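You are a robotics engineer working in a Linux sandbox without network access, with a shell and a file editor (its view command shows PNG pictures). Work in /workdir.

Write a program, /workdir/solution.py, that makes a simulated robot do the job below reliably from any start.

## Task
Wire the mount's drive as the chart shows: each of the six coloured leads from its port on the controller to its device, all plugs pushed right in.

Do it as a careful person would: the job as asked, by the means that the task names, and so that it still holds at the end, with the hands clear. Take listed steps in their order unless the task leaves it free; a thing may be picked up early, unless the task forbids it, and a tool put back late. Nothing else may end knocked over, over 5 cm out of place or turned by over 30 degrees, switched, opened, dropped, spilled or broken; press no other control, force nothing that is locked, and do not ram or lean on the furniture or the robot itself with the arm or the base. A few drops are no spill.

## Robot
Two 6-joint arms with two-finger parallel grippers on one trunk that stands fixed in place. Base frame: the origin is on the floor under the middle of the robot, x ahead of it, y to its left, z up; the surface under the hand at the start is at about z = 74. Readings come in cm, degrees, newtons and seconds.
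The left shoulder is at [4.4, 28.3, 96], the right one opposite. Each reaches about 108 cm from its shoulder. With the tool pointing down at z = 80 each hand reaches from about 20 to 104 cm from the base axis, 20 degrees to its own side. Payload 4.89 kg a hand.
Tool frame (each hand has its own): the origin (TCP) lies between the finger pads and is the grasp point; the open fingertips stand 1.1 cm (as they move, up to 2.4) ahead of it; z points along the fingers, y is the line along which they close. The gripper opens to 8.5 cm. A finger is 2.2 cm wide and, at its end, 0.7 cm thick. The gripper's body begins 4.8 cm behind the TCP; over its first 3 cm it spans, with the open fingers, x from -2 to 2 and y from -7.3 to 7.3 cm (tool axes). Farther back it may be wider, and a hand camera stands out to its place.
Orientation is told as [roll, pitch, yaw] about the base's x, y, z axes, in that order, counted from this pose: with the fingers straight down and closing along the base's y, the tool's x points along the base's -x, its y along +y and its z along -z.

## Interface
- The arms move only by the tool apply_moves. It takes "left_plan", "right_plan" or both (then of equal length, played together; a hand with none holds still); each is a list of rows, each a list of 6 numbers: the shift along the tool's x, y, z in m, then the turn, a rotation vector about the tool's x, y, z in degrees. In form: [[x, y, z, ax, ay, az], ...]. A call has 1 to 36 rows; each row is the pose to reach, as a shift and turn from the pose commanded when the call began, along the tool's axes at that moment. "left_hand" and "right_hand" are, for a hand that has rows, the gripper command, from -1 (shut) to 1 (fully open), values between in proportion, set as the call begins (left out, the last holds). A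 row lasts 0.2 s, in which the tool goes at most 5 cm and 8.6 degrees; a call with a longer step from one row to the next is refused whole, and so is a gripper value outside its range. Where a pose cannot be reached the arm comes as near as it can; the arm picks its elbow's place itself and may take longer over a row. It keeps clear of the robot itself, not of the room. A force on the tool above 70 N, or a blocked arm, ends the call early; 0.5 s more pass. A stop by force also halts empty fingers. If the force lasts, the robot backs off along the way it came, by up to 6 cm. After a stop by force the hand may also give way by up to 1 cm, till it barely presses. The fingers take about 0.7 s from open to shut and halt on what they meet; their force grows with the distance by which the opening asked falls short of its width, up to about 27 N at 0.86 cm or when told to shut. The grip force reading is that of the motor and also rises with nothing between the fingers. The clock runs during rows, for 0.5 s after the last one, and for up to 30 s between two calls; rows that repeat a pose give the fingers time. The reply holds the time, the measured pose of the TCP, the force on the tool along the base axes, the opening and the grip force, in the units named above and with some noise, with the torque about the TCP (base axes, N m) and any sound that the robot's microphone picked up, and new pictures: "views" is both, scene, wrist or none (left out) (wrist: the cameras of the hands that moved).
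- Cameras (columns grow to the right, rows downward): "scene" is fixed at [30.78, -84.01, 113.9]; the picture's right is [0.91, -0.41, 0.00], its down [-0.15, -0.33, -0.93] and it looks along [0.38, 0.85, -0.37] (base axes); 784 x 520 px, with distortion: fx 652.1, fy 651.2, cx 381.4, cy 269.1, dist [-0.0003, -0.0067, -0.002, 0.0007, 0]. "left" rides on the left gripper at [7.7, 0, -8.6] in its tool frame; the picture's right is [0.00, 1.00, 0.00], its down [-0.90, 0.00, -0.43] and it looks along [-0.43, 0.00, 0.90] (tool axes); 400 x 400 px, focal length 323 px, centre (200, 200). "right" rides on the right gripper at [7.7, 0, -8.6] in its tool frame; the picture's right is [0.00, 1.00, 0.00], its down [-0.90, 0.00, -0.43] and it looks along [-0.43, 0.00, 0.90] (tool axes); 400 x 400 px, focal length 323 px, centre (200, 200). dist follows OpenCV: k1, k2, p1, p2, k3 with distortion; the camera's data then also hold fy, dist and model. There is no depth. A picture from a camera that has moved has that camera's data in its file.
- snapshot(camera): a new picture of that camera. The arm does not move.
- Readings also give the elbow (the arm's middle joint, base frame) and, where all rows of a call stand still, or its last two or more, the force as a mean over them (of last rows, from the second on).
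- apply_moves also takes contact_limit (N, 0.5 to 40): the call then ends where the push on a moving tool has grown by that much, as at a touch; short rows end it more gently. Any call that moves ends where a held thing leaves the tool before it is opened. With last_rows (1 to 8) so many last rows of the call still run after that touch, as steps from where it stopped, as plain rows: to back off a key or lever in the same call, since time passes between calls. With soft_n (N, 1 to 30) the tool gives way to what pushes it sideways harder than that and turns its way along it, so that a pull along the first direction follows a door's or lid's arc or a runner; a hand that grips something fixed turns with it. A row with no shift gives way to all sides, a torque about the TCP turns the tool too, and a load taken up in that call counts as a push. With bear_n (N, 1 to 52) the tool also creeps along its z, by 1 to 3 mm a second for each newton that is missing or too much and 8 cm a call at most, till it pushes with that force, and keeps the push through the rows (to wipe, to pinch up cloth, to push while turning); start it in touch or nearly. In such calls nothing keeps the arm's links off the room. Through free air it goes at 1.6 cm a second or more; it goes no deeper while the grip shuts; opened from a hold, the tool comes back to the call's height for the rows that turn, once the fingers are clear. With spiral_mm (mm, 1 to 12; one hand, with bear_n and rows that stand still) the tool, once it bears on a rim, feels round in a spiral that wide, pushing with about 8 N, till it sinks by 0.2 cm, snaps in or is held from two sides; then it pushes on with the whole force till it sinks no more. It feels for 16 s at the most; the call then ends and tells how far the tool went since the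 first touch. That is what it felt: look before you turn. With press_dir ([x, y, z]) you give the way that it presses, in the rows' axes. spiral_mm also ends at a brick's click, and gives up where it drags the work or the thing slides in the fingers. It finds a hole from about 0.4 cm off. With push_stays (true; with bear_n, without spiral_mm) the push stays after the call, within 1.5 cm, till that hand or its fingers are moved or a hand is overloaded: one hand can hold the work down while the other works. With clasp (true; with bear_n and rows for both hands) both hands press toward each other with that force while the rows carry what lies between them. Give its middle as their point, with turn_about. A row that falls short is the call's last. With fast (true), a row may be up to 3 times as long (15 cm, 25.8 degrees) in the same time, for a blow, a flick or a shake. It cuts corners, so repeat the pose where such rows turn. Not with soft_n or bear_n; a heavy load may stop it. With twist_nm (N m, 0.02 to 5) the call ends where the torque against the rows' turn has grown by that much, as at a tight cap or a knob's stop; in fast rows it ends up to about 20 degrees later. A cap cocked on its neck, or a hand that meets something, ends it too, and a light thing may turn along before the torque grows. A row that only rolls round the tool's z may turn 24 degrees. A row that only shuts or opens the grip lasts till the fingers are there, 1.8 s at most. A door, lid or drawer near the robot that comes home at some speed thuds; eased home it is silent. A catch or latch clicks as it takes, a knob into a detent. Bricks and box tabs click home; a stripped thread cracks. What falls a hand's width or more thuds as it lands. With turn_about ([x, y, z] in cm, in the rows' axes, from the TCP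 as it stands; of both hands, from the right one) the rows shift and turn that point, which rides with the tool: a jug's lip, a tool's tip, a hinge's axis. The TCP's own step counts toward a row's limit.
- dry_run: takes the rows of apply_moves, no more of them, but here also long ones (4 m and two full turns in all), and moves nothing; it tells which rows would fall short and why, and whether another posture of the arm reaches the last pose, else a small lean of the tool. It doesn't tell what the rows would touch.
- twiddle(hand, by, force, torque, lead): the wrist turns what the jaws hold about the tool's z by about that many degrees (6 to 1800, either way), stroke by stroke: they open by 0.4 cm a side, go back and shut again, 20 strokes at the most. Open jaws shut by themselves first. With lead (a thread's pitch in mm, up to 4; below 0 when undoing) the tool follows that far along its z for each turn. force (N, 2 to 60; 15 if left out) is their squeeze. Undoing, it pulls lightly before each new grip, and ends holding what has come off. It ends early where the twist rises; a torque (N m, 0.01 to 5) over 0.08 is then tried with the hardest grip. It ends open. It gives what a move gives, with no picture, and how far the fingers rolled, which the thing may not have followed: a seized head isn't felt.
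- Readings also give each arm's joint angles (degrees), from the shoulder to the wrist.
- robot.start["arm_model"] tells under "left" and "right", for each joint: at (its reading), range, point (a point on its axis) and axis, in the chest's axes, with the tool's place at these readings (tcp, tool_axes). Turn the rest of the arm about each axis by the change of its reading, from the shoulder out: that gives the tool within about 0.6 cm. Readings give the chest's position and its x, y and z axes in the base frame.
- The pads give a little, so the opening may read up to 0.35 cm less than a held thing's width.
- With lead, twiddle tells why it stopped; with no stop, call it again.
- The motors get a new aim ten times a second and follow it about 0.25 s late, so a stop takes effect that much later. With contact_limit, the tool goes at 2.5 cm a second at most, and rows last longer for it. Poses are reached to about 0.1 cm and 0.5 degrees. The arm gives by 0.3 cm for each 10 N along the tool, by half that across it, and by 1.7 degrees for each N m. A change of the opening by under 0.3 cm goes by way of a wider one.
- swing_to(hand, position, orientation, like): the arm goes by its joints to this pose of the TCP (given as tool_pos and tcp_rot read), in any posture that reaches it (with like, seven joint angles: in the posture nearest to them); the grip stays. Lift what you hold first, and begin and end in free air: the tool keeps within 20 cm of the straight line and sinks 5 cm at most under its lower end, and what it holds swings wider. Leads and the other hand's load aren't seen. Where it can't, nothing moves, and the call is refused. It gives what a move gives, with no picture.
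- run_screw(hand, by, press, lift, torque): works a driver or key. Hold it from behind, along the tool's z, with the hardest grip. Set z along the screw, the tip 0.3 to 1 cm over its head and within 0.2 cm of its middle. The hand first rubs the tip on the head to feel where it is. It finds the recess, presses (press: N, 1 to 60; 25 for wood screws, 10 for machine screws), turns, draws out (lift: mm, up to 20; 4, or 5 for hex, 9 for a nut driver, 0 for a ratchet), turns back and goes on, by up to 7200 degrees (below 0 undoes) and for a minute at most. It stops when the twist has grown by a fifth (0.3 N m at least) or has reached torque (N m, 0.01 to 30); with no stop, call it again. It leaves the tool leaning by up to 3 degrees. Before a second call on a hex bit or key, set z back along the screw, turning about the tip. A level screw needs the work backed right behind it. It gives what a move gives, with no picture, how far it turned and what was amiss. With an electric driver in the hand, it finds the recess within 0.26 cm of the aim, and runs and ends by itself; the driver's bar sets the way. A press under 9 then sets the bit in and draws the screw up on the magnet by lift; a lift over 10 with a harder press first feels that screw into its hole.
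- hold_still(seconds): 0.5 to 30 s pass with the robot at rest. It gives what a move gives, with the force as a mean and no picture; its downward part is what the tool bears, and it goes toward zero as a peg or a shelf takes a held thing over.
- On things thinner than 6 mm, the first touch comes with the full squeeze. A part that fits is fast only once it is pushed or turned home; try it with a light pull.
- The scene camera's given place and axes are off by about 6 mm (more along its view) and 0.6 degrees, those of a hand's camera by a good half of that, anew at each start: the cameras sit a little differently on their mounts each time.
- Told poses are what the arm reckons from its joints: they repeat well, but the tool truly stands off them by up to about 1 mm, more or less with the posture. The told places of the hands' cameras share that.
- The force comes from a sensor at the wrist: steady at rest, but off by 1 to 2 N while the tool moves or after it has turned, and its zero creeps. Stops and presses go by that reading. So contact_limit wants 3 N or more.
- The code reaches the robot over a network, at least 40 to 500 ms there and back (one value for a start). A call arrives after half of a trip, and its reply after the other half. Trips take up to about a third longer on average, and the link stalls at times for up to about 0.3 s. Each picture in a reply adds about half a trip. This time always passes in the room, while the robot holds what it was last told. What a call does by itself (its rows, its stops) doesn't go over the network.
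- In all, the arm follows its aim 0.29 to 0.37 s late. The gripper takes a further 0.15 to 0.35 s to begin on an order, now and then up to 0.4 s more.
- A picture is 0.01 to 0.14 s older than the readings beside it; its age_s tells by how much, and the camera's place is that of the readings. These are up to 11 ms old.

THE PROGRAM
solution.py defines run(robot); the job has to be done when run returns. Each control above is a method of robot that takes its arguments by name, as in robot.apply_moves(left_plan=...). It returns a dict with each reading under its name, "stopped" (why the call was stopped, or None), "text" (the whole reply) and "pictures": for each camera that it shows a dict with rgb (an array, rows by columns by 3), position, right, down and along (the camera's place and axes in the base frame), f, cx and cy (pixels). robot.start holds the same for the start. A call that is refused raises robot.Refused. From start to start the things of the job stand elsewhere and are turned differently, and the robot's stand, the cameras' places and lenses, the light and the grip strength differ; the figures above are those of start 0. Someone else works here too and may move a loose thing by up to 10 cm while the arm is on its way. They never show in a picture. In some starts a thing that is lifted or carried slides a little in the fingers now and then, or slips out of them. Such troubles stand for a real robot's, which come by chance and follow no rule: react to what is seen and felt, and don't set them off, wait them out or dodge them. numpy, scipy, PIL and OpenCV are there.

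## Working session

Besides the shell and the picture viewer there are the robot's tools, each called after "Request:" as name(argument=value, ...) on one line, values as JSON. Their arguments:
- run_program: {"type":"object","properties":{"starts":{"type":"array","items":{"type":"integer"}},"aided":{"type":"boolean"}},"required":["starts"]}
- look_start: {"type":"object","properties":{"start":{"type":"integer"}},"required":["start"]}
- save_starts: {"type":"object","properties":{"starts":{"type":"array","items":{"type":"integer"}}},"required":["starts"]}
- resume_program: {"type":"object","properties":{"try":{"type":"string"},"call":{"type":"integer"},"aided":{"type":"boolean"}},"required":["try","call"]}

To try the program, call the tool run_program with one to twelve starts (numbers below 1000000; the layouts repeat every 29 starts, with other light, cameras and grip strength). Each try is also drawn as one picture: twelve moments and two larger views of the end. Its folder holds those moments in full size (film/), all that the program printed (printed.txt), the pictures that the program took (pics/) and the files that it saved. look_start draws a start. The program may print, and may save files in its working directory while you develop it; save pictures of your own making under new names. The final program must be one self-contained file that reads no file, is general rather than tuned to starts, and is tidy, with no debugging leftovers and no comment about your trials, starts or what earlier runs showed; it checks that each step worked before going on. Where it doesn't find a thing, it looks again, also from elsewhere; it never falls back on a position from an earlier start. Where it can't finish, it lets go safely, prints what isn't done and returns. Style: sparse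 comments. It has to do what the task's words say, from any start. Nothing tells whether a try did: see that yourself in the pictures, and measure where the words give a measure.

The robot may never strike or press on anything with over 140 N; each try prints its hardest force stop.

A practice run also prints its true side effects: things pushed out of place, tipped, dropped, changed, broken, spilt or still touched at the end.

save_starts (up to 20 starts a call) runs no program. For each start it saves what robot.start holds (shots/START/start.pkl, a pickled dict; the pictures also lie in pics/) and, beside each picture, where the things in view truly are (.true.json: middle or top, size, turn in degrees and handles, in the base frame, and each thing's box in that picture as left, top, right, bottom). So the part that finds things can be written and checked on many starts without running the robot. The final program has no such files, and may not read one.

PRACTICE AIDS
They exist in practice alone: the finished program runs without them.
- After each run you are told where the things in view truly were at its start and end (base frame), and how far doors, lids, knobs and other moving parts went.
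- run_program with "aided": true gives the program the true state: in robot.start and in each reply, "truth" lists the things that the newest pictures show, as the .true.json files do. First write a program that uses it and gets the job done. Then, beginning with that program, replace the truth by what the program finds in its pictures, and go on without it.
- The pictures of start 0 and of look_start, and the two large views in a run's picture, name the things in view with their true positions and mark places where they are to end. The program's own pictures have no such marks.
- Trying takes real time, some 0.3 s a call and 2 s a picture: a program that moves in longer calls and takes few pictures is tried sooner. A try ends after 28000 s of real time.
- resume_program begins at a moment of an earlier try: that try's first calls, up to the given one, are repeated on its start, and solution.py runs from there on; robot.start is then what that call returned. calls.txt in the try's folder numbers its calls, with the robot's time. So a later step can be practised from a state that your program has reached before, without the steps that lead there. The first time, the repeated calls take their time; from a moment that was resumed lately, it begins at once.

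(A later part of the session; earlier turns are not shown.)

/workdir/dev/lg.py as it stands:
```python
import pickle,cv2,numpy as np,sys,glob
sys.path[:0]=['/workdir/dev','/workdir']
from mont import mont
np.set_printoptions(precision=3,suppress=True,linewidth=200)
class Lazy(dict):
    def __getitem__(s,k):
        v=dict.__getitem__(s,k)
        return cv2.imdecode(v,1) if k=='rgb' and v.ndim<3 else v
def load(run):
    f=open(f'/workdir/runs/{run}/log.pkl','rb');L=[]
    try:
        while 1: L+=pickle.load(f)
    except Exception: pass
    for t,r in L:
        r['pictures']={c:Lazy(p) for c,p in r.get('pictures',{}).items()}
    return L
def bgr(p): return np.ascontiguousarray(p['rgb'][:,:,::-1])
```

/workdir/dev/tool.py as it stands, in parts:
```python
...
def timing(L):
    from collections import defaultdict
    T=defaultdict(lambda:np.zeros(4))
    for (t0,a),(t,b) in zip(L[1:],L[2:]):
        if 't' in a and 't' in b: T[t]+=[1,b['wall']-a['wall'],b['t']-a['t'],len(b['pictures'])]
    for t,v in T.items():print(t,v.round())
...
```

View /workdir/v/a.png

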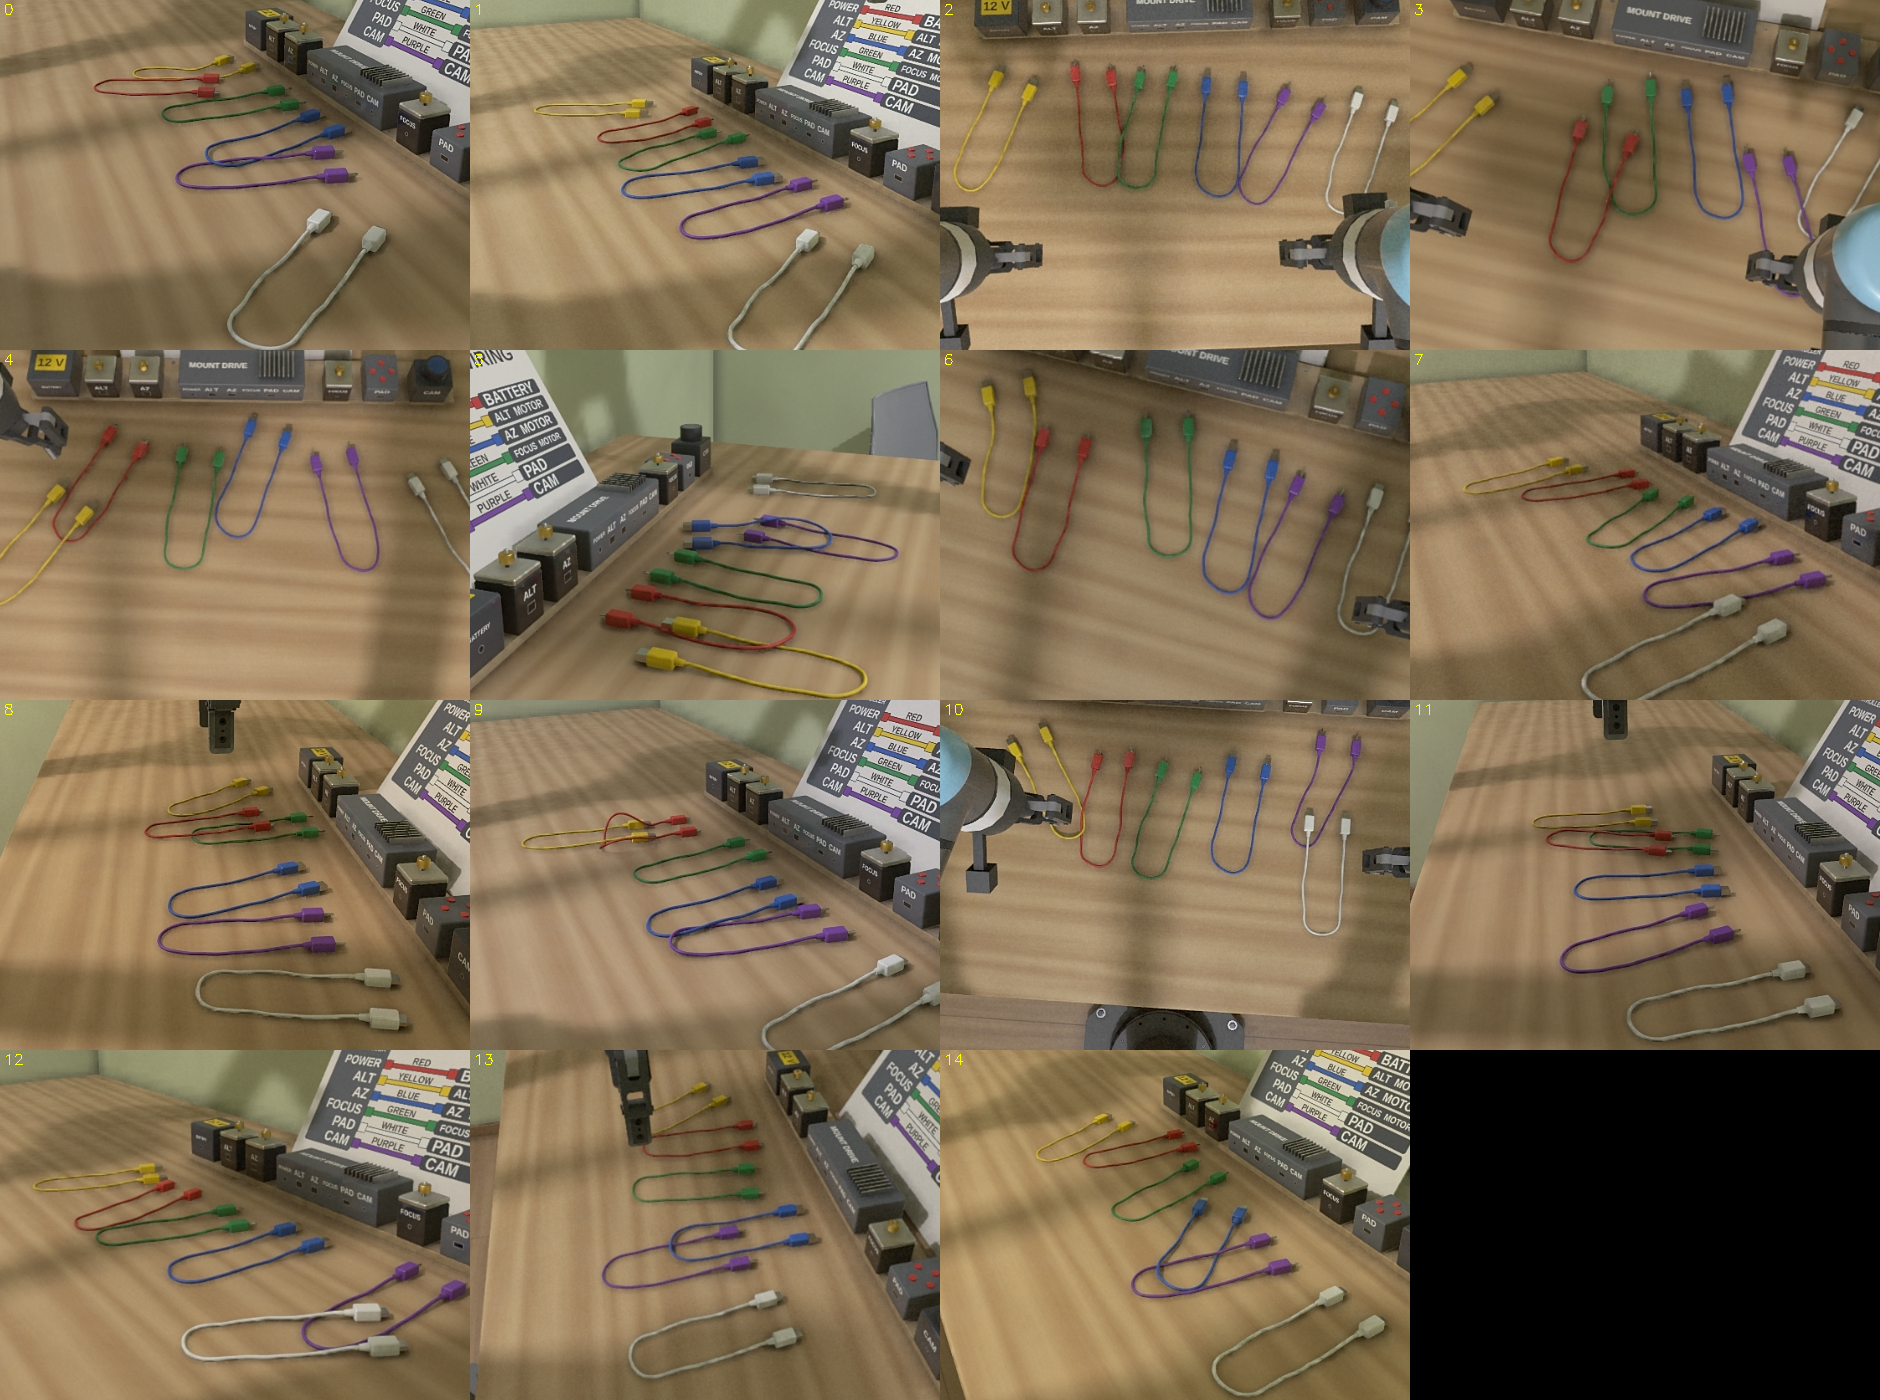

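View /workdir/v/b.png

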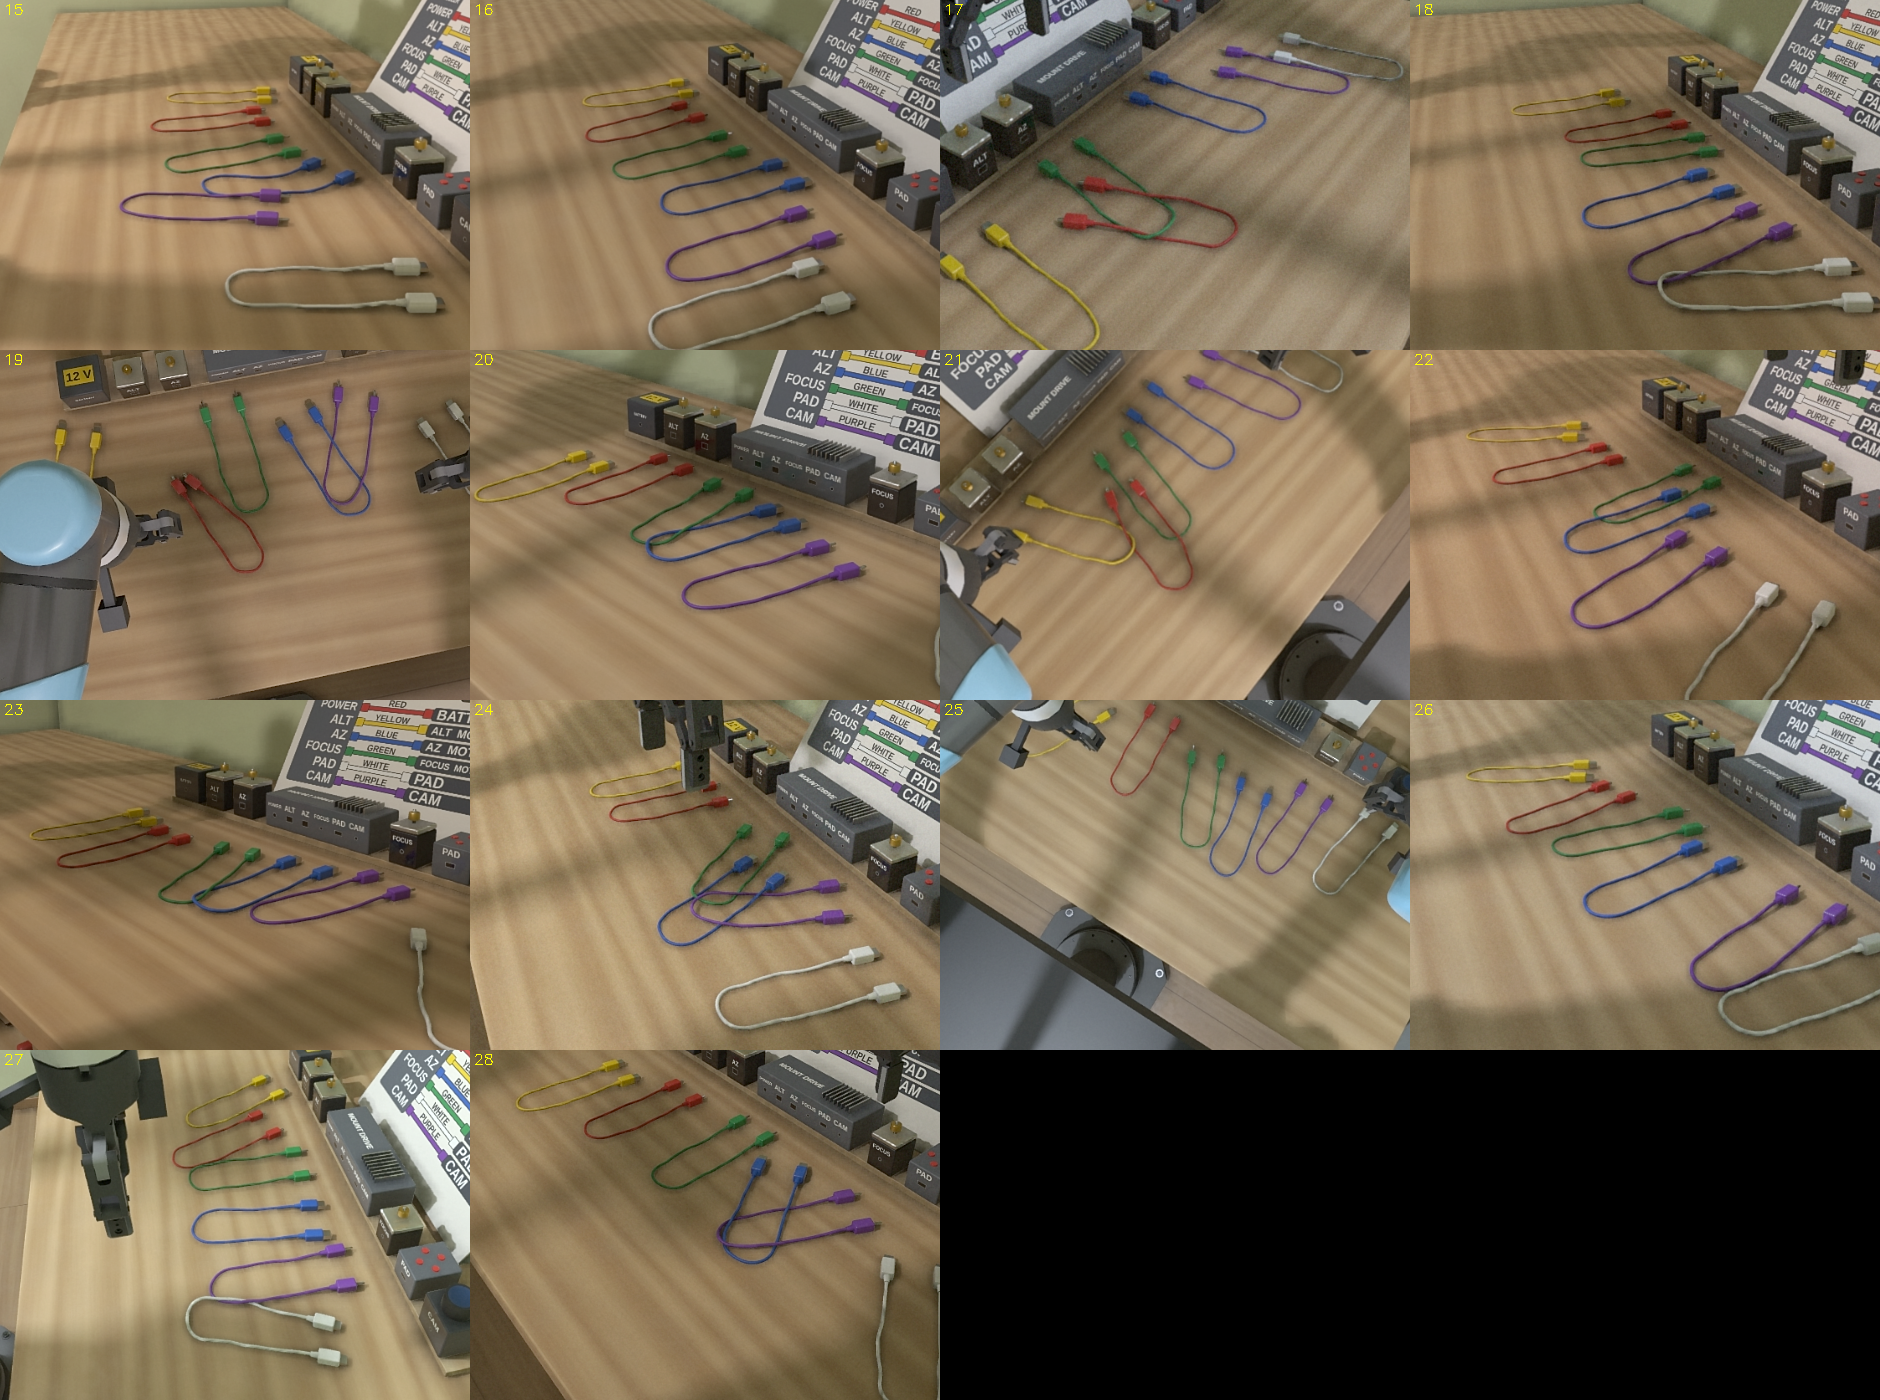

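```bash
cd /workdir/dev; python3 - <<'E'
from tool import *
L=load('008_start0');timing(L)
E
cd ../runs; grep -h "held" 008*/log.txt 009_start{19,21,2}/log.txt | awk '{print}' | cut -c1-110 | awk '{s=$(NF-1); if (s>2.0) print}' | head -40; grep -h "inspect" 008*/log.txt 009_start19/log.txt | cut -c1-80
```

```text
run/locate_rail [2. 4. 4. 4.]
run/calibrate [10. 26. 26. 20.]
run/locate_sockets [ 5. 14. 12. 10.]
wire/survey [ 56. 160. 137. 112.]
work_with/park [13. 54. 47.  0.]
connect/look_closely [ 39. 107. 100.  39.]
pick/lower_onto [26. 82. 83.  0.]
connect/pick [13. 51. 25. 13.]
plug_in/carry [ 13. 422. 156.  13.]
plug_in/place [24. 66. 38.  0.]
plug_in/push [126. 322. 210.   0.]
connect/plug_in [12. 26. 24.  0.]
plug_in/rise [12. 27. 22. 12.]
connect/set_down [1. 2. 2. 0.]
set_down/rise [1. 1. 1. 0.]
run/park [2. 7. 6. 0.]
[267]    ! plug_in/carry stopped in row 3 (right hand): the held thing left the tool; the commanded pose is no
[244] held 1.600 [-0.17 -0.    2.12] [0.05 0.   0.09] 0.988 2.554 0.969
[306] held 1.600 [-0.14  0.    2.25] [0.06 0.   0.06] 1.530 2.018 1.000
[270] held 1.400 [-0.13 -0.    2.14] [0.03 0.   0.11] -2.891 2.622 0.912
[287] held 1.400 [-0.06 -0.    2.48] [0.05 0.   0.1 ] -2.772 2.572 0.725
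[322] held 1.400 [-0.07  0.    2.12] [0.04 0.   0.14] -2.499 3.237 0.832
[339] held 1.400 [-0.2   0.    2.14] [0.01 0.   0.17] -4.595 3.274 0.843
[470] held 1.400 [-0.08  0.    2.18] [0.03 0.   0.18] -3.694 3.919 0.789
[423] inspect red 8.500 [-0.    0.01  0.04] 0.901
[423] inspect red 32.500 [0.06 0.02 0.  ] 0.962
[423] inspect yellow 5.100 [-0.01  0.    0.02] 0.945
[423] inspect yellow 24.000 [ 0.02 -0.01 -0.01] 0.969
[423] inspect blue 1.700 [ 0.03 -0.01  0.01] 0.937
[423] inspect blue 16.500 [ 0.02 -0.03  0.01] 0.764
[423] inspect green -1.700 [ 0.02  0.06 -0.01] 0.920
[423] inspect green -16.500 [0.37 0.02 0.03] 0.628
[423] inspect white -5.100 [ 0.05  0.03 -0.01] 1.000
[423] inspect white -24.000 [ 0.05  0.   -0.03] 0.966
[423] inspect purple -8.500 [-0.02 -0.05  0.02] 0.939
[423] inspect purple -32.500 [0.28 0.02 0.02] 0.734
```

```bash
cd /workdir/runs; for r in 008_start0 009_start{19,21,2,9,17,13}; do echo == $r; grep -h "TROUBLE" $r/log.txt | sed 's/.*TROUBLE//' | sort | uniq -c; grep -h "push" $r/log.txt | grep -v '!' | awk '{printf "%s ", substr($3,1,1)}'; echo; done; grep -n -B6 -A8 "on its side" 009_start2/log.txt | grep -v options | cut -c1-170 | head -50
```

```text
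== 008_start0
      1  the plug slipped out of the fingers
T T T T T T T T T T F F F F F F T T 
== 009_start19
T T T T T T T T T T T T 
== 009_start21
     14  the yellow lead cannot be drawn free
T T T T T T T T T T T 
== 009_start2
      3  the white plug does not sit well in the fingers
      6  the yellow plug lay on its side
T T T T T T T T T T T 
== 009_start9
      4  the fingers met something on their way down
      6  the red plug was not gripped squarely
T T T T T T T 
== 009_start17
      1  the fingers met something on their way down
      2  the lead caught on its way
      3  the red plug was not gripped squarely
      6  the yellow lead cannot be drawn free
T T T T T T 
== 009_start13

78-[249] haul yellow 0.549 2 17 [[-14.3, 28.4, 2.5], [-21.0, 26.4, 2.5], [-16.7, 27.3, 0.7]]
79-[253] cable 0.320
81-[267] measure yellow [-19.18  30.79   0.75] [-8.5 -0.4 91.7] 0.91 [-19.19  30.79   0.77] [91.4 -0.7 91.9] 0.96
82-[267] crowding 0.000
83-[270] held 1.400 [-0.13 -0.    2.14] [0.03 0.   0.11] -2.891 2.622 0.912
84:[273] TROUBLE the yellow plug lay on its side
86-[284] measure yellow [-18.39  21.75   0.78] [-12.8   1.1  53.5] 0.87 [-18.4   21.75   0.78] [88.2  0.5 54.2] 0.92
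87-[284] crowding 0.343
88-[287] held 1.400 [-0.06 -0.    2.48] [0.05 0.   0.1 ] -2.772 2.572 0.725
89-[288]    ! connect/set_down None None ['right hand out of reach, approached as far as the arm can: row 14 (row 14: joint 3 at its end (1 is at the shoulder); short by 
90-[289]    ! set_down/let_go None thud []
91:[290] TROUBLE the yellow plug lay on its side
93-[301] measure yellow [-15.57  13.84   0.84] [-2.6 -1.6 34.6] 0.86 [-15.57  13.81   0.78] [90.1 -0.4 34.3] 0.94
94-[301] crowding 1.176
95-[301] haul yellow 0.912 2 4 [[-19.2, 11.3, 2.5], [-23.0, 10.0, 2.5], [-19.1, 12.1, 0.7]]
96-[305] cable 0.320
98-[319] measure yellow [-18.44  10.65   0.83] [-0.3 -1.1 -8.4] 0.90 [-18.49  10.66   0.8 ] [89.4  0.2 -8.5] 0.98
99-[319] crowding 0.000
100-[322] held 1.400 [-0.07  0.    2.12] [0.04 0.   0.14] -2.499 3.237 0.832
101:[325] TROUBLE the yellow plug lay on its side
103-[336] measure yellow [-19.3   11.68   0.87] [  0.   -3.7 -19. ] 0.91 [-19.33  11.69   0.85] [ 89.9  -3.  -19.1] 0.97
104-[336] crowding 0.000
105-[339] held 1.400 [-0.2   0.    2.14] [0.01 0.   0.17] -4.595 3.274 0.843
106-[340]    ! connect/set_down None None ['right hand out of reach, approached as far as the arm can: row 12 (row 12: joint 3 at its end (1 is at the shoulder); short by
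107:[342] TROUBLE the yellow plug lay on its side
108-[348] missing ['yellow']
110-[366] measure purple [-15.   -21.72   0.7 ] [  0.8   0.4 -34.8] 1.00 [-14.99 -21.69   0.63] [ 87.8   1.3 -34.4] 0.89
111-[366] crowding 0.000
112-[369] held 1.600 [-0.12 -0.    2.15] [ 0.03  0.   -0.03] 1.746 0.046 1.000
113-[370] held 1.600 [-0.12 -0.    2.15] [0.04 0.   0.01] 0.084 0.821 1.000
114-[379]    ! plug_in/push None snap []
115-[380] push True -0.056 [20.83  1.17 -3.1 ]
--
125-[426] seated purple -8.500 [ 0.02 -0.02 -0.  ] 1.000
126-[432] missing ['yellow']
128-[450] measure yellow [-15.4    9.99   1.31] [  7.1  -9.3 -14.1] 0.90 [-15.42  10.     1.29] [ 90.5  -8.9 -14.2] 0.95
129-[450] crowding 0.265
130-[453] held 1.400 [-0.16  0.    2.14] [0.02 0.   0.02] -2.101 0.701 0.861
131:[456] TROUBLE the yellow plug lay on its side
133-[467] measure yellow [-17.27  12.49   0.89] [ -0.   -4.1 -13.4] 0.85 [-17.3   12.51   0.87] [ 89.8  -3.1 -13.2] 0.92
134-[467] crowding 0.000
135-[470] held 1.400 [-0.08  0.    2.18] [0.03 0.   0.18] -3.694 3.919 0.789
136-[471]    ! connect/set_down None None ['right hand out of reach, approached as far as the arm can: row 11 (row 11: joint 3 at its end (1 is at the shoulder); short by
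137:[473] TROUBLE the yellow plug lay on its side
139-[484] measure white [-15.99 -34.38   0.74] [ -0.6   0.4 -23. ] 1.00 [-15.98 -34.38   0.71] [ 80.7   0.5 -23. ] 0.80
140-[484] crowding 0.000
141-[487] held 1.600 [-0.1   0.    2.17] [0.03 0.   0.03] 0.138 1.180 1.000
142-[488] held 1.600 [-0.1   0.    2.17] [0.05 0.   0.02] 0.488 1.190 0.967
143-[493]    ! plug_in/push None snap []
144-[494] push True -0.011 [16.37  0.26 -3.11]grep: 009_start13/log.txt: No such file or directory
grep: 009_start13/log.txt: No such file or directory
```

```bash
cd /workdir/dev; python3 - <<'E'
from tool import *
L=load('008_start0');m=L[0][1]['arm_model']['right']
for k,v in m.items():
    if k=='joints':
        for j in v: print(j)
    else: print(k,v)
import pickle
for s in range(0,32,3):
    st=pickle.load(open(f'/workdir/shots/{s}/start.pkl','rb'));print(s,st['chest position'],st['chest axes'][0],st['left_tool_pos'],st['right_tool_pos'])
print(L[267][1]['text'])
print(L[266][1].keys())
E
```

```text
at [-5.31, 8.84, 0.0, 86.34, 95.22, 90.02, -5.34]
range [[-170.0, 170.0], [-95.0, 112.0], [0.0, 0.0], [2.0, 164.0], [-66.0, 273.0], [-170.0, 170.0], [-175.0, 175.0]]
point [[6.0, -42.0, 0.0], [7.28, -28.26, 0.0], [7.28, -28.26, 0.0], [12.57, -41.91, 42.0], [51.44, -45.52, 38.46], [52.61, -32.88, 38.46], [62.58, -33.81, 28.46]]
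axis [[0.0, 0.0, 1.0], [0.0926, 0.9957, 0.0], [0.0, 0.0, 0.0], [0.0926, 0.9957, 0.0], [-0.0926, -0.9957, 0.0], [-0.9957, 0.0926, -0.0007], [0.0006, -0.0004, -1.0]]
slides [False, False, False, False, False, False, False]
tcp [62.59, -33.81, 14.26]
tool_axes [[-1.0, -0.0005, -0.0006], [-0.0005, 1.0, -0.0004], [0.0006, -0.0004, -1.0]]
0 [-0.0, -0.02, 96.0] [1.0, 0.0004, 0.0] [63.5, 22.02, 104.15] [62.6, -33.79, 110.26]
3 [-0.0, 0.01, 96.01] [1.0, 0.0, 0.0] [53.99, 15.13, 109.86] [55.92, -25.92, 102.02]
6 [0.0, -0.01, 95.99] [1.0, 0.0004, 0.0] [54.09, 14.66, 110.45] [51.45, -38.26, 102.52]
9 [-0.0, -0.0, 96.01] [1.0, 0.0004, 0.0] [62.13, 14.59, 106.95] [65.25, -45.35, 107.43]
12 [0.0, -0.02, 96.0] [1.0, 0.0, 0.0] [54.13, 14.5, 111.46] [69.13, -38.47, 106.68]
15 [0.0, 0.02, 95.99] [1.0, 0.0004, 0.0] [60.07, 25.49, 102.03] [57.54, -34.12, 108.36]
18 [-0.01, 0.0, 95.99] [1.0, 0.0, 0.0] [53.33, 17.3, 112.38] [52.39, -31.73, 106.26]
21 [0.02, 0.0, 96.01] [1.0, 0.0, 0.0] [61.96, 23.1, 105.18] [54.11, -27.45, 101.93]
24 [-0.0, 0.0, 96.0] [1.0, 0.0, 0.0] [54.68, 12.29, 110.79] [51.06, -31.54, 106.76]
27 [0.0, 0.01, 96.01] [1.0, 0.0004, 0.0] [61.41, 19.7, 106.5] [54.5, -39.77, 107.13]
30 [-0.01, -0.0, 96.03] [1.0, 0.0004, 0.0] [60.73, 12.92, 103.72] [61.37, -32.72, 102.27]
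t: 699.6
left_tool_pos: [50.08, 47.98, 100.07]
left_tcp_rot: [0.1, 0.1, 0.1]
left_contact_force: [-1.3, -2.6, 1.4]
left_ft_torque: [0.36, -0.18, 0.03]
left_opening: 8.48
left_grip_force: 0.1
left_joint angles: [-25.2, -5.7, 0.0, 116.6, 110.9, 90.1, -25.1]
left_elbow: [2.5, 39.58, 138.32]
right_tool_pos: [72.59, -20.35, 82.07]
right_tcp_rot: [-0.2, 0.6, -61.2]
right_contact_force: [0.1, 0.2, 0.1]
right_ft_torque: [-0.02, 0.0, 0.02]
right_opening: 0.0
right_grip_force: 21.8
right_joint angles: [6.8, 39.1, 0.0, 86.1, 124.8, 89.5, 68.0]
right_elbow: [32.51, -38.09, 129.03]
right joints allow a turn about the tool's z of: [100.0, -240.0]
chest position: [0.02, -0.03, 96.0]
chest axes: [[1.0, 0.0, -0.0002], [0.0, 1.0, 0.0001], [0.0002, -0.0001, 1.0]]
stopped in row 3 (right hand): the held thing left the tool; the commanded pose is now the measured one
dict_keys(['stopped', 'text', 't', 'left_tool_pos', 'left_tcp_rot', 'left_contact_force', 'left_mean force', 'left_ft_torque', 'left_opening', 'left_grip_force', 'left_joint angles', 'left_elbow', 'right_tool_pos', 'right_tcp_rot', 'right_contact_force', 'right_mean force', 'right_ft_torque', 'right_opening', 'right_grip_force', 'right_joint angles', 'right_elbow', "right joints allow a turn about the tool's z of", 'chest position', 'chest axes', 'truth', 'pictures', 'args', 'wall'])
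```

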